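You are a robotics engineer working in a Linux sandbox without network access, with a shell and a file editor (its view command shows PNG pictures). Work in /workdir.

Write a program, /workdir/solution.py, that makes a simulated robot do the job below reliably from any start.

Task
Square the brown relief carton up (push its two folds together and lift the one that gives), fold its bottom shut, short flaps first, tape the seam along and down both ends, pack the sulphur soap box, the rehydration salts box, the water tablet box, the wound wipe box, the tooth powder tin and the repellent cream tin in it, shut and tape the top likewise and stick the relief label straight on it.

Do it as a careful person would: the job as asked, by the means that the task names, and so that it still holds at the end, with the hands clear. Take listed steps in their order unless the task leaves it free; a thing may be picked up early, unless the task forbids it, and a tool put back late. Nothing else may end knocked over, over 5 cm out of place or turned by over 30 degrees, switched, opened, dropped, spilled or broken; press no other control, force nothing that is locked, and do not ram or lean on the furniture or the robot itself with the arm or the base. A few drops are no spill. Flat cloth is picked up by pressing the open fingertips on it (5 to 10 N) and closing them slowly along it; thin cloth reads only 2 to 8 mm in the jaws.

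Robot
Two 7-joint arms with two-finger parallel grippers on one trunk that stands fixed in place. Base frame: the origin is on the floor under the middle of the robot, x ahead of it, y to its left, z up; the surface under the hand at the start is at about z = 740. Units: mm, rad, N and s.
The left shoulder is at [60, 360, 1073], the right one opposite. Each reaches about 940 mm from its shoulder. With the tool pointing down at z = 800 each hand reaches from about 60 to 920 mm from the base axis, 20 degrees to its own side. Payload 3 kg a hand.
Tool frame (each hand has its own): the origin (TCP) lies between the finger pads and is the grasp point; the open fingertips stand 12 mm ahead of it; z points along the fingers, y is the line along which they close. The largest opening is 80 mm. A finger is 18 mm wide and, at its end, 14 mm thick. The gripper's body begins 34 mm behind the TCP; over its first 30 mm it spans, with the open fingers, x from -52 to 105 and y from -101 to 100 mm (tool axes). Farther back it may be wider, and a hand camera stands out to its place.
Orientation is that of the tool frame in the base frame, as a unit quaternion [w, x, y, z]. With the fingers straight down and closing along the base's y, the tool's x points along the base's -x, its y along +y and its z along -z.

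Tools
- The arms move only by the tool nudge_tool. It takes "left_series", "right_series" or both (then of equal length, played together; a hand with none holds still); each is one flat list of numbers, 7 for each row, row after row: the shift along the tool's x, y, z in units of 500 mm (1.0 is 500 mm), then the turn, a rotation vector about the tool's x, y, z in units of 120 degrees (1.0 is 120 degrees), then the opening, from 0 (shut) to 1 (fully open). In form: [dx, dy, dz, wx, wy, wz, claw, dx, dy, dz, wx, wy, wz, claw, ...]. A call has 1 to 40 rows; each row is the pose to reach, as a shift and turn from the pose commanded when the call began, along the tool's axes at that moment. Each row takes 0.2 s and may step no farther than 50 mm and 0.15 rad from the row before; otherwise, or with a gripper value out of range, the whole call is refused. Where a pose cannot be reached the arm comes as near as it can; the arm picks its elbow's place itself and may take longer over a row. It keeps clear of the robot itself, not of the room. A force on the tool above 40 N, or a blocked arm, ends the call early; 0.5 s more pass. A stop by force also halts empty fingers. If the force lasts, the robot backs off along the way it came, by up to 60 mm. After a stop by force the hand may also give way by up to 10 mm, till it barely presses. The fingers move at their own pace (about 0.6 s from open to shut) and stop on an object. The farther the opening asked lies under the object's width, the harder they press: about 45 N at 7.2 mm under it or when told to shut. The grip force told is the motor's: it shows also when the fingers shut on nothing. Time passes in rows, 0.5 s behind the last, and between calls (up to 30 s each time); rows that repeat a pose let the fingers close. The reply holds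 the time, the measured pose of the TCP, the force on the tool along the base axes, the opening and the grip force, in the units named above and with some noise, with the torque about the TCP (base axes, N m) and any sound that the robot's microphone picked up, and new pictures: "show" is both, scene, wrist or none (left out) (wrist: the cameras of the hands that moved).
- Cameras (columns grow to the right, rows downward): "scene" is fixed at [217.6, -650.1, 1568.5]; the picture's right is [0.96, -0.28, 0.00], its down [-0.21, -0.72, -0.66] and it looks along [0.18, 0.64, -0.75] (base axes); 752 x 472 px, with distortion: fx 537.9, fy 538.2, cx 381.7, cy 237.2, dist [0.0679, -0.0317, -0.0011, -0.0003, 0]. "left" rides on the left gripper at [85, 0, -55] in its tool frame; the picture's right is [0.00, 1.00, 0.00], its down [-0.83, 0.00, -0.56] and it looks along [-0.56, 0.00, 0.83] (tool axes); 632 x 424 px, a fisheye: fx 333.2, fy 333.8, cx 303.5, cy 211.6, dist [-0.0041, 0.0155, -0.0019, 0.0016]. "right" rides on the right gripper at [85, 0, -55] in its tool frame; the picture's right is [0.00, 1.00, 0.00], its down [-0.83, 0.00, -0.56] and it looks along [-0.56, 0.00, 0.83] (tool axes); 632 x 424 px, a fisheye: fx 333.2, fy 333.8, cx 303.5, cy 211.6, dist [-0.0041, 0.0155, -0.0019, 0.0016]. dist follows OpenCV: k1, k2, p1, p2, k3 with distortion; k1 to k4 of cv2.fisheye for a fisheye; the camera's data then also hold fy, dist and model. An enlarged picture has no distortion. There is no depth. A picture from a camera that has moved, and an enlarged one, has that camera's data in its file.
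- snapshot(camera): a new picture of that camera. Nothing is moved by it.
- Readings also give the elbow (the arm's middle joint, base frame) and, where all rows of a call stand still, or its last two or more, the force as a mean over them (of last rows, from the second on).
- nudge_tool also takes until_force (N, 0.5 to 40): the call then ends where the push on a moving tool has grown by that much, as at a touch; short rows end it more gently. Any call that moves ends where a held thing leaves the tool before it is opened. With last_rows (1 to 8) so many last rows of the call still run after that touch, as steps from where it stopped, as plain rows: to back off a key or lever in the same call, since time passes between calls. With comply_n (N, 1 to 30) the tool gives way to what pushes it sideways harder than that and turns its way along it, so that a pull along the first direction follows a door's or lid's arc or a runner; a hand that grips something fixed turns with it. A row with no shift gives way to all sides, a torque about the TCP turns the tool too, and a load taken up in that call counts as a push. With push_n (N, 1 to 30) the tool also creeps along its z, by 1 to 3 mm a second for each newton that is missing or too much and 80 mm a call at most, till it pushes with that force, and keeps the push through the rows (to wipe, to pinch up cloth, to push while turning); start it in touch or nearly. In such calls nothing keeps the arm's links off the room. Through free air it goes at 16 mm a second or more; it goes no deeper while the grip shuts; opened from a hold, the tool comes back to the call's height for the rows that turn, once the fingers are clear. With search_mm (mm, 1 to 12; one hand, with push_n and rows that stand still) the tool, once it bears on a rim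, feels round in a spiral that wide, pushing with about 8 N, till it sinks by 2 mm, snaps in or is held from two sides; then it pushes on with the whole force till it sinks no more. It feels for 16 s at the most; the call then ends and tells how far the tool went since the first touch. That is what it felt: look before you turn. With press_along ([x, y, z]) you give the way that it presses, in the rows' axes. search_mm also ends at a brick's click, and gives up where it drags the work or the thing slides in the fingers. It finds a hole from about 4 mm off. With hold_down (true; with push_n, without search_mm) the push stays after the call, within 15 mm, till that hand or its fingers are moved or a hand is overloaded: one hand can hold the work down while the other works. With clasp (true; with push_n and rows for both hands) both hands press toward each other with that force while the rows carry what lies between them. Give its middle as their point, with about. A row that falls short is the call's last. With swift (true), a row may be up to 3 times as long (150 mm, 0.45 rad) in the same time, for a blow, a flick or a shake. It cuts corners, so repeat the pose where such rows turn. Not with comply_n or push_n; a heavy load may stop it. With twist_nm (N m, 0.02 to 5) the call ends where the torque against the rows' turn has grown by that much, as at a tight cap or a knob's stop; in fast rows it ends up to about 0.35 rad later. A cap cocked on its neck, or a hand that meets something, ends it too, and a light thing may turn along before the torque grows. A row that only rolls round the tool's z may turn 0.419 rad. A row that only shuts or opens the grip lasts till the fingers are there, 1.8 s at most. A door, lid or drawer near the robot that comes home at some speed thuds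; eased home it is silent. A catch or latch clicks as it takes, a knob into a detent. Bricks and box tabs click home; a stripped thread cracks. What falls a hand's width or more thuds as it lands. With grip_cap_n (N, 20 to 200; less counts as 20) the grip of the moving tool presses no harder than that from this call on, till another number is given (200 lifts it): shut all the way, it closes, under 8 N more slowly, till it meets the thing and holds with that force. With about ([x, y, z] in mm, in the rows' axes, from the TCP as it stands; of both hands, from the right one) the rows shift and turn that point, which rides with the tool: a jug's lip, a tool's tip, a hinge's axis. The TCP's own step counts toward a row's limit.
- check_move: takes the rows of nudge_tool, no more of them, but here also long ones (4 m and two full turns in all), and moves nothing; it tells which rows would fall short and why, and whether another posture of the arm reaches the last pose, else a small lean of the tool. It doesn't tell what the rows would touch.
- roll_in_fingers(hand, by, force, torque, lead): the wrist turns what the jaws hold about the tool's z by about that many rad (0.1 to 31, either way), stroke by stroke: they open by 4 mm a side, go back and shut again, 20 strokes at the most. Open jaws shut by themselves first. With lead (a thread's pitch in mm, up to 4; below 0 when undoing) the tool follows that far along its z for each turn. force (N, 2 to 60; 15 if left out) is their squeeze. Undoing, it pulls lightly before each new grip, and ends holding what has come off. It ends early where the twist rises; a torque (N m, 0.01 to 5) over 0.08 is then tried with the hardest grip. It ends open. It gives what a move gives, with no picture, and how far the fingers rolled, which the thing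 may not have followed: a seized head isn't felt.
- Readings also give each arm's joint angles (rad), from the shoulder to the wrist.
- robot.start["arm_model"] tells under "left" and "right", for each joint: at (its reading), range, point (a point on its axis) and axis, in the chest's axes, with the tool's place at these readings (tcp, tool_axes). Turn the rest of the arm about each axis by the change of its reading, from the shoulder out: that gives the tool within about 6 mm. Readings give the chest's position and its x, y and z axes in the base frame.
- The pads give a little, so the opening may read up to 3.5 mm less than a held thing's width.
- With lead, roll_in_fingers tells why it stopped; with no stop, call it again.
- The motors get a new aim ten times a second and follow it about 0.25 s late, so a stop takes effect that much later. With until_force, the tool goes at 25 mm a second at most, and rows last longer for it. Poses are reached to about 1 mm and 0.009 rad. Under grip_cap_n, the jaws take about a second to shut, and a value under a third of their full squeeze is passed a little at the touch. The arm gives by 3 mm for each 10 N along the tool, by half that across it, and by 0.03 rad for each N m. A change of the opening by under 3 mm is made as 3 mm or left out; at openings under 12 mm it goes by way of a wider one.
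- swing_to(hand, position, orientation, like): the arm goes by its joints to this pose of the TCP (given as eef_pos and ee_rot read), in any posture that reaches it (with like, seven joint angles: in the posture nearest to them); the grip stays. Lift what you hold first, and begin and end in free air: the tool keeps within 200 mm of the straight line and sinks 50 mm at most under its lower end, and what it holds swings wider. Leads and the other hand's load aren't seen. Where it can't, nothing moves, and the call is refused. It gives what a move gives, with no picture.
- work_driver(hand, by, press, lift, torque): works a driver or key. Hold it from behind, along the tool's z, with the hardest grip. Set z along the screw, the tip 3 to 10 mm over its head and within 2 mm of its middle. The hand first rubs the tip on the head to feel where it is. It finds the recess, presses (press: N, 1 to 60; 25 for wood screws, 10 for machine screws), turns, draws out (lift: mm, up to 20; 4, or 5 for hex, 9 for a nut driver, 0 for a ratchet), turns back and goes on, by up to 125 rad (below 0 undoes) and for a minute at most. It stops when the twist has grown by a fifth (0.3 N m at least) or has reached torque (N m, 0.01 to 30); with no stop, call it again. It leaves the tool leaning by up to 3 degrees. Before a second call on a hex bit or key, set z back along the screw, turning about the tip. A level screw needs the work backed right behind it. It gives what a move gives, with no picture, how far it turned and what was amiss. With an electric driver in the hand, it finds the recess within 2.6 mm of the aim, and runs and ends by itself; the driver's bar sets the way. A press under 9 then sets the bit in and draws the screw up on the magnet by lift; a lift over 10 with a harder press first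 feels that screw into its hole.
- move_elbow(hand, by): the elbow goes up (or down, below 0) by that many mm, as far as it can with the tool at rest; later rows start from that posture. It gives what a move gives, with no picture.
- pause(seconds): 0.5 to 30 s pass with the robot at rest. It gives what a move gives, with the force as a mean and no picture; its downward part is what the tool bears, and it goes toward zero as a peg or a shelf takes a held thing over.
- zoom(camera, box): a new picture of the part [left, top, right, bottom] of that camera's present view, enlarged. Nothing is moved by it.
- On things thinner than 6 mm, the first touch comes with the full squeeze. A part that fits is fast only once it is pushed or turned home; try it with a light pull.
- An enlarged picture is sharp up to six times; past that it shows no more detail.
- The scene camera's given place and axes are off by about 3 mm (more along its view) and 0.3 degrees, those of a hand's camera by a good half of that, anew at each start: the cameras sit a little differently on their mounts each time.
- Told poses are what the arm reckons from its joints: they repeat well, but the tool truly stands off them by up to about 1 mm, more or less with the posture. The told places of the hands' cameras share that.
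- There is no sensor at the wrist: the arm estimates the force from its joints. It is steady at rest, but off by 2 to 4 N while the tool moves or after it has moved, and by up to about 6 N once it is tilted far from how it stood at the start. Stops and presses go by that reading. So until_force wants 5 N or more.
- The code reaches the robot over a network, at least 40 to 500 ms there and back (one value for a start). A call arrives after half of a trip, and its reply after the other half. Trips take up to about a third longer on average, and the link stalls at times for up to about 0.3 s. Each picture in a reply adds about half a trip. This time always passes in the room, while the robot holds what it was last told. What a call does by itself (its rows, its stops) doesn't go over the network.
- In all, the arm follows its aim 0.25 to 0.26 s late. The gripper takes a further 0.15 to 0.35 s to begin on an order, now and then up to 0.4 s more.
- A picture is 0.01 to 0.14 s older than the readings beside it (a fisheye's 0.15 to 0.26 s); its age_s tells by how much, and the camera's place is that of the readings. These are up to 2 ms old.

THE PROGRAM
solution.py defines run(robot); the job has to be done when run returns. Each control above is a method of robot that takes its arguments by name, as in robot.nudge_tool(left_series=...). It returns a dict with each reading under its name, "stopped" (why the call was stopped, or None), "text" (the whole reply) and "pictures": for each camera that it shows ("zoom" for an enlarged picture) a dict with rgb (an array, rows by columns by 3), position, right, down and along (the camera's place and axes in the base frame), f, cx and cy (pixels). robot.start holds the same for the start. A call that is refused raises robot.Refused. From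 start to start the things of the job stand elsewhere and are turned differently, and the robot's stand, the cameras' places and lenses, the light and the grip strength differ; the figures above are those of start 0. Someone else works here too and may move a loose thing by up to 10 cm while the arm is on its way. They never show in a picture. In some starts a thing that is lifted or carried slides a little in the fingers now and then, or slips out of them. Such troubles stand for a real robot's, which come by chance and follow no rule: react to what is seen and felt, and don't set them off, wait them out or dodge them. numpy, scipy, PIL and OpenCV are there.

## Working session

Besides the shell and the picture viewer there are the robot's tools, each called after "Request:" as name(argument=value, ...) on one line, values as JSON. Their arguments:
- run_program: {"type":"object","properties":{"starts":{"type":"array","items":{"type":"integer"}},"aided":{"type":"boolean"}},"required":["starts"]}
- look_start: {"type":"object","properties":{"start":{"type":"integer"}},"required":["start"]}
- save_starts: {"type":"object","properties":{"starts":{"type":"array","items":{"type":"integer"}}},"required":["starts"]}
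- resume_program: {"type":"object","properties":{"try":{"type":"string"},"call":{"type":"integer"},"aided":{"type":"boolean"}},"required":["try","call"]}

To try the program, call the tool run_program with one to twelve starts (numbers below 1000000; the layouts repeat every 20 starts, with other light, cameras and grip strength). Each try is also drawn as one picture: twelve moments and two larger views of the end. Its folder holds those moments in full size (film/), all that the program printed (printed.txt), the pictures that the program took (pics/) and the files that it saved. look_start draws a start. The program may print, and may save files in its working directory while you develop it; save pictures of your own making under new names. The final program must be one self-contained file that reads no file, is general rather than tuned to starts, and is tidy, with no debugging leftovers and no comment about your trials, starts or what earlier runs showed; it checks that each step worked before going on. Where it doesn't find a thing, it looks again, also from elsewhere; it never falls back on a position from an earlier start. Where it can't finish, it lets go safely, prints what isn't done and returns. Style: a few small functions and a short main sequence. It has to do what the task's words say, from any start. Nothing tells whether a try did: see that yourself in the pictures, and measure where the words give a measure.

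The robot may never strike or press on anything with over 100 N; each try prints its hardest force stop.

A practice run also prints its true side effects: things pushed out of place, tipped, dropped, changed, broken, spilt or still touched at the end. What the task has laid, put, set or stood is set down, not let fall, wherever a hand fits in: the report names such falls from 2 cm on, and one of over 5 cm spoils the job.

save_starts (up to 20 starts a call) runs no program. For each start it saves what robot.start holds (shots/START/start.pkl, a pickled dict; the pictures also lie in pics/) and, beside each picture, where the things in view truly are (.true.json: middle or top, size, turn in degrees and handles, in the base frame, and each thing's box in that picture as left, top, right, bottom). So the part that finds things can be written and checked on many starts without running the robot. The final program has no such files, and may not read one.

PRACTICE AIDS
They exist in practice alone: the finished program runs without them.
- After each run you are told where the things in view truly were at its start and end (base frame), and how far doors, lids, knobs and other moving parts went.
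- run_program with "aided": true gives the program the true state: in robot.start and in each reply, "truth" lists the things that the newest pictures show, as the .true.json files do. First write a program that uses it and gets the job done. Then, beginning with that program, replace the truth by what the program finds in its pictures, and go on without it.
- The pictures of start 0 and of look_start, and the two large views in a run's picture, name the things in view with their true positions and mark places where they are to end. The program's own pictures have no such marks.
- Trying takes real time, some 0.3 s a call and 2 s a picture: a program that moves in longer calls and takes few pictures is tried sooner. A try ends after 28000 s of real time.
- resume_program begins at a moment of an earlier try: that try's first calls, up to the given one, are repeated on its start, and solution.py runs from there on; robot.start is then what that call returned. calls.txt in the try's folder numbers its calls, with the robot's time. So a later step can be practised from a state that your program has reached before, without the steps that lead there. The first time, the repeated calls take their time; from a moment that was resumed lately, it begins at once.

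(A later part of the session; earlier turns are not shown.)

```bash
cd /workdir && cat p/b_cam.py p/c_things.py
```

```text
# ---------------------------------------------------------------- cameras

BENCH = vec(60, 74, 82)
# hue, its tolerance, the least saturation and the least value
COLOURS = {"bench": (199, 15, 0.1, 30), "card": (31, 12, 0.3, 18), "red": (1, 12, 0.25, 30),
           "yellow": (50, 9, 0.3, 30), "orange": (23, 7, 0.4, 55), "blue": (226, 12, 0.28, 30),
           "green": (115, 40, 0.2, 30), "purple": (278, 35, 0.2, 30)}
Fit = namedtuple("Fit", "place rest match area")


def camera_pose(target, yaw, tilt, distance):
    """Hand pose whose camera has the target clear of the fingers; tilt 0 looks straight down."""
    R = rot(Z, yaw) @ rot(Y, 24 - tilt) @ down(0)
    return target - R @ (vec(85, 0, -55) + distance * vec(-sin(24), 0, cos(24))), R, 80


def project(pic, points):
    """Pixels of base points in a hand camera's picture."""
    c = (points - pic["position"]) @ pic["axes"].T
    r = np.hypot(c[..., :1], c[..., 1:2]) + 1e-9
    t = np.arctan2(r, c[..., 2:])
    xy = c[..., :2] / r * t * np.polyval([*pic["dist"][::-1], 1], t * t)
    return xy * [pic["f"], pic["fy"]] + [pic["cx"], pic["cy"]]


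def sample(pic, points):
    """Hue, saturation and value that a picture shows at an array of base points."""
    u, v = np.float32(project(pic, points)).transpose(2, 0, 1)
    return cv2.split(cv2.cvtColor(cv2.remap(pic["rgb"], u, v, cv2.INTER_LINEAR), cv2.COLOR_RGB2HSV))


class View:
    """The part of a picture around a point, cast on a plane that is level or faces the camera."""

    def __init__(self, pic, centre, half, n=320, level=False):
        self.eye, self.centre, self.n, self.scale = pic["position"], centre, n, n / 2 / half
        self.normal = Z if level else unit(centre - self.eye)
        ex = unit(np.cross(Y, self.normal))
        self.axes = np.array([ex, np.cross(self.normal, ex)])
        self.points = centre + (np.mgrid[:n, :n].T - n / 2) / self.scale @ self.axes
        self.hue, self.sat, self.val = sample(pic, self.points)
        u, v = project(pic, self.points).transpose(2, 0, 1)
        past_fingers = (v < pic["cy"] + 68) | (abs(u - pic["cx"]) < 1.3 * pic["opening"])
        self.seen = (self.val > 0) & past_fingers & (v < pic["cy"] + 170)

    def has(self, colour):
        if colour == "white":
            return self.seen & (self.sat < 0.22) & (self.val > 105)
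        hue, within, sat, val = COLOURS[colour]
        return self.seen & (abs(wrap(self.hue - hue)) < within) & (self.sat > sat) & (self.val > val)

    def score(self, colour, glossy=False):
        """Positive where the colour is, negative where it surely is not."""
        own = self.has(colour) | glossy & self.seen & (self.val > 150) & ~self.has("card")
        return cv2.GaussianBlur(np.float32(np.select([own, self.has("bench"), self.seen], [1, -1, -0.25])), (0, 0), 1)

    def cover(self, solids):
        """The outline of convex solids, each given by its corners, as a mask."""
        mask = np.zeros((self.n, self.n), np.uint8)
        for corners in solids:
            ray = corners - self.eye
            hit = self.eye + ray * ((self.centre - self.eye) @ self.normal / (ray @ self.normal))[:, None]
            pixels = (hit - self.centre) @ self.axes.T * self.scale + self.n / 2
            cv2.fillConvexPoly(mask, cv2.convexHull(np.int32(np.clip(pixels, -9e3, 9e3) * 16)), 1, shift=4)
        return mask


def colour_gain(pic, target):
    """What takes a camera's colour cast out, judged by the blue bench."""
    view = View(pic, target + 100 * X, 100, level=True)
    rgb = cv2.cvtColor(cv2.merge([view.hue, view.sat, view.val]), cv2.COLOR_HSV2RGB)
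    return BENCH / np.median(rgb[view.seen & (abs(view.hue - 200) < 30) & (view.sat > 0.1) & (view.val > 35)], axis=0)


def calibrate(arms, targets, height=490):
    """Turns each camera half round on the spot; how the picture shifts tells how it is off its told aim."""
    def turned(yaws):
        return {h: [camera_pose(targets[h], -s * yaw, 0, height) for yaw in yaws] for h, s in HANDS}

    def tint(pic, target, half):
        view = View(pic, target, half, 2 * half, level=True)
        return cv2.GaussianBlur(view.sat * np.minimum(view.val, 80) * cos(view.hue - 20), (0, 0), 1.5)

    for (h, _), pic in zip(HANDS, arms.look(**turned((0, 60, 120, 180)))):
        arms.gain[h] = colour_gain(pic, targets[h])
    backward = [arms.picture(h) for h, _ in HANDS]
    for (h, _), first, second in zip(HANDS, arms.look(**turned((120, 60, 0))), backward):
        match = cv2.matchTemplate(tint(second, targets[h], 180), tint(first, targets[h], 150), cv2.TM_CCOEFF_NORMED)
        _, best, _, at = cv2.minMaxLoc(match)
        short('  cal',h,round(best,3),vec(*at)-30,arms.gain[h].round(2))
        if best > 0.8:
            arms.squint[h] = first["axes"] @ np.cross(-Z, (vec(*at, 30) - 30) / 2 / height)
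    return [arms.picture(h) for h, _ in HANDS]


def block(place, x, y, z):
    return place.points([(a, b, c) for a in x for b in y for c in z])


def disc(place, radius, z):
    return place.points([(radius * cos(t), radius * sin(t), c) for t in range(0, 360, 20) for c in z])


def plan(pics, z=0):
    """Views of the whole work area at a height above the bench, 4 mm to a pixel."""
    return [View(pic, vec(550, -250, TABLE + z), 800, 400, level=True) for pic in pics]


def spread(mask, size):
    return cv2.blur(np.float32(mask), (size // 4, size // 4))


def seek(pics, z, heat, allowed):
    """The allowed x, y at a height where heat(view) is greatest."""
    views = plan(pics, z)
    points = views[0].points
    total = sum(heat(view) for view in views) * allowed(points)
    return points.reshape(-1, 3)[total.argmax(), :2]


def fit(pics, colour, shape, guesses, steps, glossy=False):
    """Moves shape(place, *rest) till its outline suits the pictures best; the match runs from 0 to 1."""
    def masks(v):
        solids = shape(Place(*v[:3]), *v[3:])
        return [view.cover(solids) for view in views]

    def loss(v):
        return -sum(cv2.sumElems(score * mask)[0] for score, mask in zip(scores, masks(v)))

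    corners = np.vstack([c for g in guesses for c in shape(Place(*g[:3]), *g[3:])])
    middle = (corners.min(0) + corners.max(0)) / 2
    views = [View(pic, middle, 1.2 * np.linalg.norm(corners - middle, axis=1).max() + 30) for pic in pics]
    scores = [view.score(colour, glossy) for view in views]
    v = np.array(min(guesses, key=loss), float)
    for size in (1, 0.5, 0.2):
        options = {"initial_simplex": np.vstack([v, v + size * np.diag(steps)]), "xatol": 0.2, "fatol": 5}
        v = minimize(loss, v, method="Nelder-Mead", options=options).x
    inside = np.concatenate([score[mask > 0] for score, mask in zip(scores, masks(v))])
    DBG.append((views, scores, shape(Place(*v[:3]), *v[3:])))
    match = (inside > 0).sum() / (1 + max((inside != 0).sum(), inside.size / 3))
    return Fit(Place(*v[:3]), v[3:], match, inside.sum() / views[0].scale ** 2)
DBG = []
# ---------------------------------------------------------------- the things and their shapes

LONG, WIDE = 111.0, 97.0        # half the carton's outer length and width
FLAP = 95.0
RIM, UPTURNED = 94.0, 186.5     # height of the upper creases, upright and bottom up
FLOOR = 8.0
SPLAYED = -62, 0, -62, 0        # the flaps' angles during the packing
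SEAM = 33                       # the seam's heading at which the right arm can tape it

GOODS = {"sulphur soap box": ("yellow", (78, 48, 28)), "rehydration salts box": ("orange", (72, 48, 32)),
         "water tablet box": ("blue", (70, 42, 24)), "wound wipe box": ("green", (66, 50, 30)),
         "tooth powder tin": ("red", (46, 46, 34)), "repellent cream tin": ("purple", (50, 50, 28))}


def flat_shape(place):
    """The flat carton; its place is the middle of the long wall that lies underneath."""
    return [block(place, (-141, 141), (-301, 111), (0, 12))]


def tube_shape(place, corner):
    """The opened carton on that wall, with the angle that the next wall makes with the bench."""
    return [place.points([(x, y - s * cos(corner), 1 + s * sin(corner))
                          for x in (-141, 141) for y in (-LONG, LONG) for s in (0, 2 * WIDE - 1)])]


def box_shape(crease):
    """The standing carton with its shear and the angles of the left, near, right and far flap."""
    def shape(place, shear, *flaps):
        solids = [block(Place(0, 0, 0), (-LONG, LONG), (-WIDE, WIDE), (0, crease))]
        for side, phi in zip((0, 90, 180, 270), np.clip(flaps, -120, 90)):
            a, b = (WIDE, LONG) if side % 180 else (LONG, WIDE)
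            solids.append(Place(0, 0, side).points([(x, b - s * sin(phi), crease + s * cos(phi) + 2)
                                                    for x in (3 - a, a - 3) for s in (0, FLAP - 2)]))
        return [place.points(c - TABLE * Z + np.outer(c[:, 1], X) * sin(shear)) for c in solids]
    return shape


def gun_shape(place):
    """The red parts of the tape gun: handle and hub."""
    return [block(place, (-153, -26), (-32, -7), (17, 42)), disc(place.moved(34, 8), 37, (56,))]


def label_shape(z):
    return lambda place: [block(place, (-55, 55), (-45.5, 45.5), (z,))]


def good_shape(size, base=0):
    """A box, an upright tin or a tin on its side, at a height above the bench."""
    def shape(place, z=base):
        z = max(z, 0)
        if l == w:
            return [disc(place, l / 2, (z, z + h))]
        if l == h:
            return [place.points([(l / 2 * cos(t), y, z + h / 2 * (1 + sin(t)))
                                  for t in range(0, 360, 20) for y in (-w / 2, w / 2)])]
        return [block(place, (-l / 2, l / 2), (-w / 2, w / 2), (z, z + h))]

    l, w, h = size
    return shape


def near(place, radius):
    return lambda points: np.linalg.norm((points - place.o)[..., :2], axis=-1) < radius


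def find_flat(pics, allowed):
    middle = seek(pics, 5, lambda view: spread(view.has("card"), 280), allowed)
    guesses = [(*Place(*middle, yaw)(0, 95, 0)[:2], yaw) for yaw in range(-60, 61, 15)]
    found = fit(pics, "card", flat_shape, guesses, (20, 20, 8))
    return found.match > 0.85 and found.place


def find_gun(pics, allowed):
    hub = seek(pics, 56, lambda view: spread(view.has("red"), 70), allowed)
    guesses = [(*Place(*hub, yaw)(-34, -8, 0)[:2], yaw) for yaw in range(-90, 91, 10)]
    found = fit(pics, "red", gun_shape, guesses, (8, 8, 5))
    return found.match > 0.75 and found.place


def find_label(pics, allowed):
    middle = seek(pics, 75, lambda v: spread(v.has("white"), 90) * spread(v.seen & (v.val < 55), 150), allowed)
    found = fit(pics, "white", label_shape(75), [(*middle, yaw) for yaw in range(-40, 41, 10)], (8, 8, 5))
    return found.match > 0.6 and found.place


def seek_good(pics, z, colour, allowed):
    return seek(pics, z, lambda view: spread(view.has(colour) + 0.2 * view.has("white"), 48), allowed)


def find_good(pics, allowed, colour, size, z=0):
    """The place and size of one of the goods that lies a known way up."""
    middle = seek_good(pics, z + size[2], colour, allowed)
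    found = fit(pics, colour, good_shape(size, z), [(*middle, yaw) for yaw in range(0, 180, 15)], (6, 6, 10), True)
    return found.match > 0.6 and (Place(*found.place.o[:2], found.place.yaw, z), size)


def find_stray(pics, allowed, colour, size):
    """The same for one that may lie any way up, and on something else."""
    l, w, h = size
    middles = {z: seek_good(pics, z + h, colour, allowed) for z in (0, 30, 75)}
    guesses = [(*middle, yaw, z) for z, middle in middles.items() for yaw in range(0, 180, 15)]
    found, size = max(((fit(pics, colour, good_shape(size), guesses, (6, 6, 10, 8), True), size)
                       for size in {(l, w, h), (l, h, w), (w, h, l)}), key=lambda option: option[0].area)
    return found.match > 0.5 and (Place(*found.place.o[:2], found.place.yaw, found.rest[0] * (found.rest[0] > 7)), size)


def survey(arms, hand, place):
    """Pictures of a place, from one side after another."""
    for turn, tilts, distance in ((0, (5, 30), 400), (-50, (18, 30), 450), (45, (18, 30), 500)):
        tilt = np.interp(reach(hand, place.o), (350, 700), tilts)
        pose = camera_pose(place.o, easy_yaw(hand, place.o) + 45 * dict(HANDS)[hand] + turn, tilt, distance)
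        yield arms.look(**{hand: travel(arms, hand, pose)})[0]


def search(arms, hand, place, find, *what):
    for pic in survey(arms, hand, place):
        found = find([pic], near(place, 220), *what)
        if found:
            return found
    raise Trouble("a thing was nowhere to be seen")


def view_pose(box, hand):
    return camera_pose(box(0, 0, 110), -55 if hand == "left" else 90, 38, 520)


def carton_views(arms, box):
    """Pictures of the carton from either side."""
    return arms.look(**{h: [arms.raised(h, 350), view_pose(box, h)] for h, _ in HANDS})


def find_box(arms, box, crease, flaps, pics=None):
    """Measures the standing carton; gives its place and the angles of its flaps."""
    pics = pics or carton_views(arms, box)
    guesses = [(*box(dx, dy, 0)[:2], box.yaw + turn, 0, *flaps)
               for dx in (-50, 0, 50) for dy in (-50, 0, 50) for turn in (-15, 0, 15)]
    found = fit(pics, "card", box_shape(crease), guesses, (15, 15, 6, 4, 15, 15, 15, 15))
    if found.match < 0.7:
        raise Trouble("the carton does not stand as it should")
    return found.place, found.rest[1:]


# ---------------------------------------------------------------- the bench

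def hand_points(pose):
    """Points on the underside of a hand."""
    p, R, opening = pose
    fingers = [(x, s * (opening / 2 + t), z) for x in (-9, 9) for s in (-1, 1)
               for z, t in ((12, 0), (12, 14), (-10, 18), (-34, 26))]
    body = [(x, y, -34) for x in (-31, 31) for y in np.linspace(-101, 101, 9)]
    camera = [(x, y, z) for x, z in ((65, -34), (105, -34), (-52, -44)) for y in (-25, 25)]
    return p + np.array(fingers + body + camera) @ R.T


def room(points, blocks):
    """Least distance of the points from blocks (place, size) that stand on the bench."""
    return min(((abs(place.local(points)) - vec(*size) * [.5, .5, 1]).max(1)).min() for place, size in blocks)


class Bench:
    """Where everything lies at the start, and the places chosen to work at."""

    def __init__(self, arms):
        pics = calibrate(arms, {"left": vec(430, 160, TABLE), "right": vec(430, -490, TABLE)})
        self.find_edges(pics)
        pics += arms.look(left=camera_pose(vec(self.front + 300, self.left - 150, TABLE), 0, 24, 560),
                          right=camera_pose(vec(self.front + 300, self.left - 720, TABLE), 0, 24, 560))
        self.find_things(arms, pics[::2], pics[1::2])
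        self.choose_places(pics[1::2])

    def find_edges(self, pics):
        views = plan(pics)
        blue = cv2.erode(np.uint8(sum(view.has("bench") for view in views) > 0), np.ones((5, 5))) > 0
        low, high = np.percentile(views[0].points[blue], (0.2, 99.8), axis=0)
        self.front, self.right, self.left = low[0] - 6, low[1] - 6, high[1] + 6

    def holds(self, points):
        x, y = points[..., 0], points[..., 1]
        return (x > self.front + 10) & (x < self.front + 480) & (y > self.right) & (y < self.left)

    def find_things(self, arms, left, right):
        def beside(low, high):
            return lambda p: self.holds(p) & (self.flat.local(p)[..., 1] > low) & (self.flat.local(p)[..., 1] < high)

        middle = Place(self.front + 200, (self.left + self.right) / 2, 0)
        self.flat = find_flat(left + right, self.holds) or search(arms, "right", middle, find_flat)
        self.gun = find_gun(right, beside(-900, -300)) or search(arms, "right", self.flat.moved(0, -420), find_gun)
        self.label = find_label(left, beside(115, 450)) or search(arms, "left", self.flat.moved(90, 200), find_label)
        self.feeder = [(self.label.moved(28), (120, 118, 76)), (self.label, (110, 91, 76))]
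        self.goods = {name: find_good(left, lambda p: beside(115, 900)(p) & ~near(self.label, 70)(p), *look)
                      or search(arms, "left", self.label.moved(-60, 150), find_good, *look)
                      for name, look in GOODS.items()}

    def blocks(self, but=None):
        return self.feeder + [good for name, good in self.goods.items() if name != but]

    def taken(self):
        """The room that the carton takes, flat, while it is opened and standing."""
        return [(place.moved(0, -95), (290, 480, 30)) for place in (self.flat, self.opening)] + [
            (self.spot, OPEN_CARTON), (Place(*self.spot.o[:2], 0), (300, 300, 30))]

    def choose_places(self, pics):
        self.opening = Place(max(self.front + 115, 390), self.label.o[1] - 170, 0)
        while room(np.vstack([hand_points(self.opening.tips((0, 133, 1), down(-90), 45)),
                              block(self.opening, (-141, 141), (110,), (0,))]), self.blocks()) < 15:
            self.opening = self.opening.moved(0, -5)
        self.park = Place(self.front + 200, max(self.opening.o[1] - 510, self.right + 75), 0)
        leaflet = np.vstack([v.points[cv2.erode(np.uint8(v.seen & (v.sat < 0.2) & (v.val > 70)), np.ones((4, 4))) > 0]
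                             for v in plan(pics)] + [vec(999, self.label.o[1] - 170, 0)])
        self.back = leaflet[(leaflet[:, 0] > self.front + 330) & (abs(leaflet[:, 1] - self.label.o[1] + 170) < 60), 0].min()
        self.spot = max((Place(self.front + dx, self.label.o[1] - dy, SEAM)
                         for dx in range(110, 290, 10) for dy in range(150, 340, 10)), key=self.worth)

    def worth(self, box):
        """How well a place suits the work on the standing carton."""
        feeder = np.vstack([block(p, (-l / 2, l / 2), (-w / 2, w / 2), (0,)) for p, (l, w, _) in self.feeder])
        margins = (770 - reach("left", box.o),
                   reach("right", box(-355, 0, 0)) - 125,
                   room(feeder, [(box, (250, 390, 99)), (box.moved(190), (140, 110, 99))]),
                   self.back - 195 - box.o[0], box.o[0] - self.front - 120)
        goods = room(np.array([place.o for place, _ in self.goods.values()]), [(box, (226, 366, 99))])
        return 3 * min(*margins, 0) + min(*margins, 30) + min(goods, 70) / 2
```

```bash
cd /workdir && cat p/d_carton.py p/e_tape.py
```

```text
# ---------------------------------------------------------------- setting the carton up

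def drag_flat(arms, flat, to):
    """Slides the flat carton under two fingertips to where both hands have room."""
    for _ in range(4):
        flat = search(arms, "right", flat.moved(0, -95), find_flat)
        if np.linalg.norm(flat.o - to.o) < 14 and abs(flat.yaw) < 4:
            return flat
        a, b = flat(0, -95, 0), to(0, -95, 0)
        way = [Place(*(a + t * (b - a))[:2], flat.yaw * (1 - t * t)).tips((0, 0, 8), down(0), 80)
               for t in np.linspace(0, 1, 8)]
        arms.go(right=[lifted(way[0], 100), lifted(way[0], 12)])
        arms.press("right", [STILL] * 12, -Z, 8)
        arms.press("right", [lifted(pose, arms.aim["right"][0][2] - pose[0][2]) for pose in way], -Z, 8, step=10)
        flat = to
    raise Trouble("the flat carton would not slide")


def at_folds(flat, left, right, z):
    return {"left": (flat(0, left, z), flat.R @ down(-90), 45), "right": (flat(0, right, z), flat.R @ down(90), 45)}


def lifting(flat, angle):
    """The left hand stops one fold while the right one pushes the other up on its arc."""
    right = at_folds(flat, 0, -105.5 - 0.38 * angle - 190 * cos(angle), max(16, 7 + 190 * sin(angle)))["right"]
    return dict(at_folds(flat, 119, 0, 14.5), right=right)


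def squeezing(flat, angle):
    """Both hands at the folds while the carton stands on the crease between them."""
    rise = np.degrees(np.arctan2(190 * sin(angle), 220 + 190 * cos(angle))) - 11
    lean, y = 0.3 * max(0, angle - 75), -110 - 0.35 * (angle - 30)
    left = vec(0, y + 220 * cos(rise) + 9 * cos(lean), 14 + 220 * sin(rise) - 9 * sin(lean))
    right = vec(0, y - 190 * cos(angle - rise) - 9 * cos(lean / 2), 7 + 190 * sin(angle - rise) - 9 * sin(lean / 2))
    return {"left": (flat(*left), flat.R @ rot(X, -lean) @ down(-90), 45),
            "right": (flat(*right), flat.R @ rot(X, lean / 2) @ down(90), 45)}


def square_up(arms, flat):
    """Pushes the two folds together and on past square, so that the carton stays open."""
    arms.both([at_folds(flat, 133, -323, z) for z in (220, 40)])
    arms.both([at_folds(flat, 133, -323, 16)], step=10)
    arms.both([lifting(flat, 2)], step=3)
    arms.both([lifting(flat, angle) for angle in range(4, 31, 2)] + [squeezing(flat, angle) for angle in range(35, 124, 4)])
    arms.wait(30)
    arms.both([squeezing(flat, angle) for angle in range(118, 85, -4)])
    arms.go(left=arms.shifted("left", vec(0, 60, 60)), right=arms.shifted("right", vec(0, -40, 60)))
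    guesses = [(*flat(0, dy, 0)[:2], flat.yaw, 85) for dy in range(-120, 1, 20)]
    tube, (corner,), match, _ = fit(carton_views(arms, flat.moved(0, -70)), "card", tube_shape, guesses, (15, 15, 5, 8))
    if match < 0.85 or not 68 < corner < 112:
        raise Trouble("the carton did not stay square")
    return tube.moved(0, -135 / np.tan(np.radians(corner)))


def clasp(box, half, z, roll=0, steep=False):
    """The right fingertips lie flat on one wall and turn it; a left fingertip is its pivot."""
    pitch, side, drop = (35, 25, 5) if steep else (12, 30, 0)
    R = rot(Z, -side) @ rot(X, pitch - 90) @ down(90)
    return {"left": box.tips(vec(0, half, z - drop) - R @ vec(9, -54, 0), R, 80),
            "right": box.tips((0, -half, z), rot(Y, roll) @ rot(X, 90) @ down(-90), 60)}


def tumble(arms, box, to, half, heights, angle):
    """Lifts the carton between both hands and turns its near side up by the angle."""
    above = clasp(box, half + 70, 350, -angle)
    arms.swing("left", above["left"], [.5, .3, .3, 2.2, 2.3, .6, .4])
    arms.swing("right", above["right"], [.5, .4, -.7, 1.9, .9, 2, .4 - np.radians(angle)])
    arms.both([above, clasp(box, half + 30, heights[0], -angle)])
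    arms.both([clasp(box, half - 6, heights[0], -angle)], step=5)
    if (arms.force("left") - arms.force("right")) @ box.R[:, 1] < 12:
        raise Trouble("the carton is not between the hands")
    low = heights[1] < 120
    arms.both([clasp(b, half - 6, 195, roll) for b, roll in ((box, -angle), (to, -angle * 0.75), (to, -angle / 2), (to, 0))]
              + [clasp(to, half - 6, max(120, heights[1] + 10), 0, steep) for steep in (False, low)], step=15)
    arms.both([clasp(to, half - 6, heights[1] - 2, 0, low)], step=5)
    arms.both([clasp(to, half + 20, heights[1], 0, low)], step=8)
    arms.both([clasp(to, half + 70, 350, 0, low)])
    arms.swing("right", view_pose(to, "right"), [.3, -.5, -.4, 2.2, 0, 1.5, -1.6])
    arms.swing("left", view_pose(to, "left"), [.8, -.5, .1, 2.2, 0, 1.2, 0])


def stand_bottom_up(arms, tube, spot):
    tumble(arms, tube, Place(spot.o[0] + 39, spot.o[1], 0), LONG, (135, 141), 90)
    return find_box(arms, Place(*spot.o[:2], 90), UPTURNED, (0, 0, 0, 0))[0]


def tuck_short_flaps(arms, box):
    """Folds the bottom's short flaps far in, so that they spring back no more than to level."""
    def pushing(phi, lean, reach=42, out=0):
        poses = {}
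        for h, s in HANDS:
            R = rot(X, -s * lean) @ down(0)
            at = vec(24, s * (LONG + 2 + out - reach * sin(phi)), UPTURNED + reach * cos(phi)) - s * 14 * R[:, 1]
            poses[h] = box.moved(turn=-90).tips(at, R, 0)
        return poses

    way = [pushing(phi, np.interp(phi, (0, 66, 110, 125, 155), (75, 35, 35, 32, 14))) for phi in range(0, 156, 5)]
    arms.both([pushing(0, 40, 150, 60), pushing(0, 75, 42, 40)] + way[::3] + way[-1:])
    arms.wait(30)
    arms.both(way[:11:-3] + [pushing(30, 45, 60), pushing(0, 30, 150, 60)])


def steer(arms, box, to):
    """Pinches the left flap and slides the upturned carton to a place."""
    def pinching(t, up, opening):
        place = Place(*(box.o + t * (to.o - box.o))[:2], box.yaw + t * (to.yaw - box.yaw))
        return place(0, WIDE - 1, UPTURNED + 75 + up), place.R @ down(0), opening

    arms.go(left=arms.shifted("left", vec(0, 100, 0)), right=pinching(0, 110, 60))
    arms.go(right=pinching(0, 0, 60), step=20)
    if arms.grip("right") < 0.8:
        raise Trouble("the flap was not between the fingers")
    arms.go(right=[pinching(t, 1, 0) for t in np.linspace(0, 1, 12)])
    arms.open("right", 60)
    arms.go(right=pinching(1, 80, 60))


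def on_flap(box, side, crease, phi, reach=58, lean=25, out=0, skew=0):
    """The fingertips on the outside of a flap that is folded in by phi; side 0 is the left wall."""
    R = rot(X, -lean)
    at = vec(0, (LONG if side % 180 else WIDE) + out - reach * sin(phi) + 3 * cos(phi),
             crease + reach * cos(phi) + 5 * sin(phi)) + np.clip(90 - phi - lean, -9, 9) * R[:, 1]
    return box.moved(turn=side).tips(at, rot(Y, skew) @ R @ down(-90), 0 if skew else 50)


def on_long_flaps(box, crease, *how):
    return {"left": on_flap(box, 0, crease, *how), "right": on_flap(box, 180, crease, *how)}


def crease_long_flaps(arms, box, crease):
    """Keeps the long flaps down till their creases have set and lets them go; gives the carton's place."""
    arms.wait(30)
    arms.both([on_long_flaps(box, crease, *how) for how in ((70,), (45,), (30, 80), (0, 170, 10, 40))])
    box, flaps = find_box(arms, box, crease, (55, 90, 55, 90))
    if min(flaps[::2]) < 35:
        raise Trouble("the long flaps did not stay folded")
    return box


def fold_bottom(arms, box, spot):
    tuck_short_flaps(arms, box)
    box, _ = find_box(arms, box, UPTURNED, (0, 90, 0, 90))
    steer(arms, box, spot)
    box, _ = find_box(arms, spot, UPTURNED, (0, 90, 0, 90))
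    arms.both([on_long_flaps(box, UPTURNED, *how) for how in ((0, 170, 10, 40), (0, 62, 25, 30))])
    arms.both([on_long_flaps(box, UPTURNED, phi) for phi in (*range(0, 91, 10), 93)])
    return crease_long_flaps(arms, box, UPTURNED)


def turn_upright(arms, box):
    """Turns the carton over and bends its long flaps out of the hand's way."""
    def splaying(phi, up=0):
        return {h: box.tips((0, s * (85 + 70 * sin(phi)), RIM + 2 + 70 * cos(phi) + up),
                            rot(X, -s * 8) @ down(-s * 90), 50) for h, s in HANDS}

    tumble(arms, box, box, WIDE, (117, 72), 180)
    box, _ = find_box(arms, box, RIM, (0, 0, 0, 0))
    arms.both([splaying(-7, 150), splaying(-7, 50)])
    arms.both([splaying(phi) for phi in (-7, *range(0, 101, 10))], step=15)
    arms.wait(25)
    arms.both([splaying(70), splaying(40), splaying(40, 100)])
    return find_box(arms, box, RIM, SPLAYED)[0]


def fold_top(arms, box):
    """Folds the short flaps, and holds them down while the long ones follow."""
    def on_short_flaps(phi, out=0, up=0):
        return {h: lifted(on_flap(box, -s * 90, RIM, phi, 60 - phi / 9, lean, out, -12), up)
                for (h, s), lean in zip(HANDS, (8, 0))}

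    def fold(hand, side):
        outside = on_flap(box, side, RIM, -65, 85, out=20)
        arms.go(**{hand: [lifted(outside, 100), outside] + [
            on_flap(box, side, RIM, phi, np.interp(phi, (-65, 0), (85, 60)), np.interp(phi, (0, 40), (25, 38)))
            for phi in (-65, *range(-60, 20, 10), *range(20, 90, 4))]})

    arms.both([on_short_flaps(0, 15, 90), on_short_flaps(0, 15)] + [on_short_flaps(phi) for phi in (*range(0, 91, 10), 96)])
    arms.wait(15)
    arms.both([on_short_flaps(70), on_short_flaps(45), on_short_flaps(45, 20, 70)])
    R = rot(X, 10) @ down(90)
    arms.go(left=box.tips((0, 230, 260), down(-90)))
    arms.go(right=[box.tips((0, -45, 230), R, 80), box.tips((0, -45, 150), R)])
    arms.go(right=box.tips((0, -45, 85), R), step=8)
    arms.press("right", [STILL] * 10, -Z, 10, hold_down=True)
    fold("left", 0)
    arms.press("left", [STILL] * 15, -Z, 15, hold_down=True)
    arms.go(right=[box.tips((0, -55, 130), R), box.tips((0, -70, 220), R)])
    fold("right", 180)
    arms.go(right=on_flap(box, 180, RIM, 92, 60, 38))
    return crease_long_flaps(arms, box, RIM)


# ---------------------------------------------------------------- taping

ROLLER = vec(139, -52, 30)                  # in the gun's frame: nose, roll side, up
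GUN_GRIP = vec(-45, -19.5, 30), rot(Y, -18) @ down(0)


def gun_grip(gun, up=0, opening=None):
    return gun(*GUN_GRIP[0]) + up * Z, gun.R @ GUN_GRIP[1], opening


def take_gun(arms, gun):
    """Picks the gun up by its handle; gives the place where it lay."""
    for _ in range(4):
        gun = search(arms, "right", gun, find_gun)
        seen = find_gun(arms.look(right=[gun_grip(gun, 200, 60), gun_grip(gun, 70)]), near(gun, 150))
        if not seen or np.linalg.norm(seen.o - gun.o) > 9 or abs(seen.yaw - gun.yaw) > 4:
            continue
        arms.go(right=[gun_grip(gun, 45), gun_grip(gun)], step=15)
        if 19 < arms.grip("right") < 27:
            arms.go(right=gun_grip(gun, 30), step=10)
            return gun
        arms.open("right", 60)
    raise Trouble("the tape gun could not be picked up")


def lay_gun(arms, gun):
    arms.go(right=gun_grip(gun, 20), step=25)
    arms.go(right=gun_grip(gun, 1), step=5)
    arms.open("right", 60)
    arms.go(right=gun_grip(gun, 150))


def roller_at(box, x, z, tilt, y=0):
    """Hand pose that puts the roller over the seam; the handle leans by tilt toward -x."""
    nose, side = vec(sin(tilt), 0, -cos(tilt)), vec(cos(tilt), 0, sin(tilt))
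    R = box.R @ np.column_stack([nose, side, np.cross(nose, side)])
    return box(x, y, z) + R @ (GUN_GRIP[0] - ROLLER), R @ GUN_GRIP[1], None


def hold(arms, box, at, R, opening):
    """The left fingertips come down on the carton's top and stay pressing."""
    arms.go(left=box.tips(at + Z * 5, R, opening), step=15)
    arms.press("left", [STILL] * 8, -Z, 14, hold_down=True)


def flatten(arms, box, top):
    """The right hand pushes both long flaps down; the left one takes over, leaning clear of the tape's way."""
    R, S = rot(Y, 20) @ down(180), rot(Z, -52) @ rot(Y, -30) @ down(0)
    arms.go(right=[box.tips((80, -60, top + 170), R, 80), box.tips((80, 0, top + 90), R)],
            left=[box.tips((-64, 190, top + 200), S, 70), box.tips((-64, 160, top + 60), S)])
    arms.go(right=box.tips((80, 0, top + 3), R), step=12)
    arms.go(left=[box.tips((-64, 90, top + 30), S), box.tips((-64, 0, top + 25), S)])
    hold(arms, box, vec(-64, 0, top + 2), S, 70)
    arms.go(right=[box.tips((90, 0, top + 50), R), box.tips((90, -120, top + 150), R)])


def stroke(arms, box, top):
    """Rolls the tape up the far end, along the seam and down the near end, and cuts it.

    On the ends the gun gives in the fingers, so the roller is led ever deeper to keep it pressing."""
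    def move(*way, step=12):
        arms.go(right=[roller_at(box, x, top + z, *rest) for x, z, *rest in way], step=step)

    def roll(z, *xs):
        arms.press("right", [roller_at(box, x, top + z, 3) for x in xs], -Z, 8, step=8)
        return z + (arms.aim["right"][0] - roller_at(box, xs[-1], top + z, 3)[0])[2]

    arms.go(right=arms.raised("right", 280))
    arms.swing("right", roller_at(box, 20, 290, 0, -200), [-.8, .7, .6, 1.3, .6, 2.1, 1])
    move((135, 50, 0, -60), (135, 30, 0), (135, -48, 0), step=30)
    move((124, -48, 0), (119, -48, 0), (112, -4, 0), (110, 7, 0), (105, 13, 0), (99, 15, 2), (94, 14, 3), step=6)
    z = roll(14, *[94] * 6, 50)
    arms.go(left=[arms.shifted("left", 30 * Z), arms.shifted("left", box.R @ vec(35, 170, 100))])
    z = roll(z, -60)
    R = rot(X, -20) @ down(-90)
    arms.go(left=[box.tips((85, 150, top + 70), R, 30), box.tips((80, 30, top + 40), R)])
    hold(arms, box, vec(80, 30, top + 3), R, 30)
    z = roll(z, -104)
    short('  z',round(z,1))
    move(*[(-104, z + 3, tilt) for tilt in range(2, 63, 5)], step=20)
    move(*[(x, dz + z - 10, 62) for x, dz in ((-106, 9), (-113, 10), (-121, 9), (-127, 3), (-126, -4), (-121, -9))], step=6)
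    move((-117, -18, 62), (-115, -31, 62), step=6)
    for tilt in (52, 47, 43, 40, 37, 34, 31):
        move((-115, -40, tilt), (-115, -40, tilt))
        if arms.heard("snap"):
            break
    move((-140, -40, 42), (-150, 30, 20), step=15)
    arms.go(left=[box.tips((80, 40, top + 50), R), box.tips((60, 200, top + 120), R)])
    move((-60, 40, 0, -200), step=40)


def tape_seen(pics, box, top):
    """The share of the far end, the seam and the near end on which the tape's redder colour shows."""
    def taped(pic, points):
        hue, saturation, _ = sample(pic, box.points([points + y * Y for y in (-48, -45, -42, -9, -6, -3, 6, 9, 12, 45, 48, 51)]))
        red = (saturation * (1 - wrap(hue) / 60)).reshape(4, 3, -1).mean(1)
        return np.minimum(red[1], red[2]) > (red[0] + red[3]) / 2 + 0.04

    tail = [vec(0, 0, top - z) for z in range(10, 40, 3)]
    seam = np.array([(x, 0, top) for x in range(-100, 101, 5)])
    return (taped(pics[0], tail + LONG * X).mean(), (taped(pics[0], seam) | taped(pics[1], seam)).mean(),
            taped(pics[1], tail - LONG * X).mean())


def tape_shut(arms, box, crease, gun, gun_to):
    """Tapes the seam and lays the gun down; gives the carton's place."""
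    flatten(arms, box, crease + 3)
    pics = arms.look(right=camera_pose(box(0, 0, crease), 130, 0, 340)) + arms.look(right=view_pose(box, "right"))
    box, _ = find_box(arms, box, crease, (90, 90, 90, 90), pics)
    take_gun(arms, gun)
    stroke(arms, box.moved(0, 5), crease + 3)
    arms.go(right=gun_grip(gun_to, 200))
    lay_gun(arms, gun_to)
    pics = arms.look(**{h: [arms.raised(h, 350), camera_pose(box(s * 90, 0, crease - 30), box.yaw - 50 - s * 88, 42, 400)]
                        for h, s in HANDS})
    box, flaps = find_box(arms, box, crease, (90, 90, 90, 90), pics)
    if min(tape_seen(pics, box, crease + 3)) < 0.8:
        raise Trouble("the tape does not lie as it should")
    return box
```

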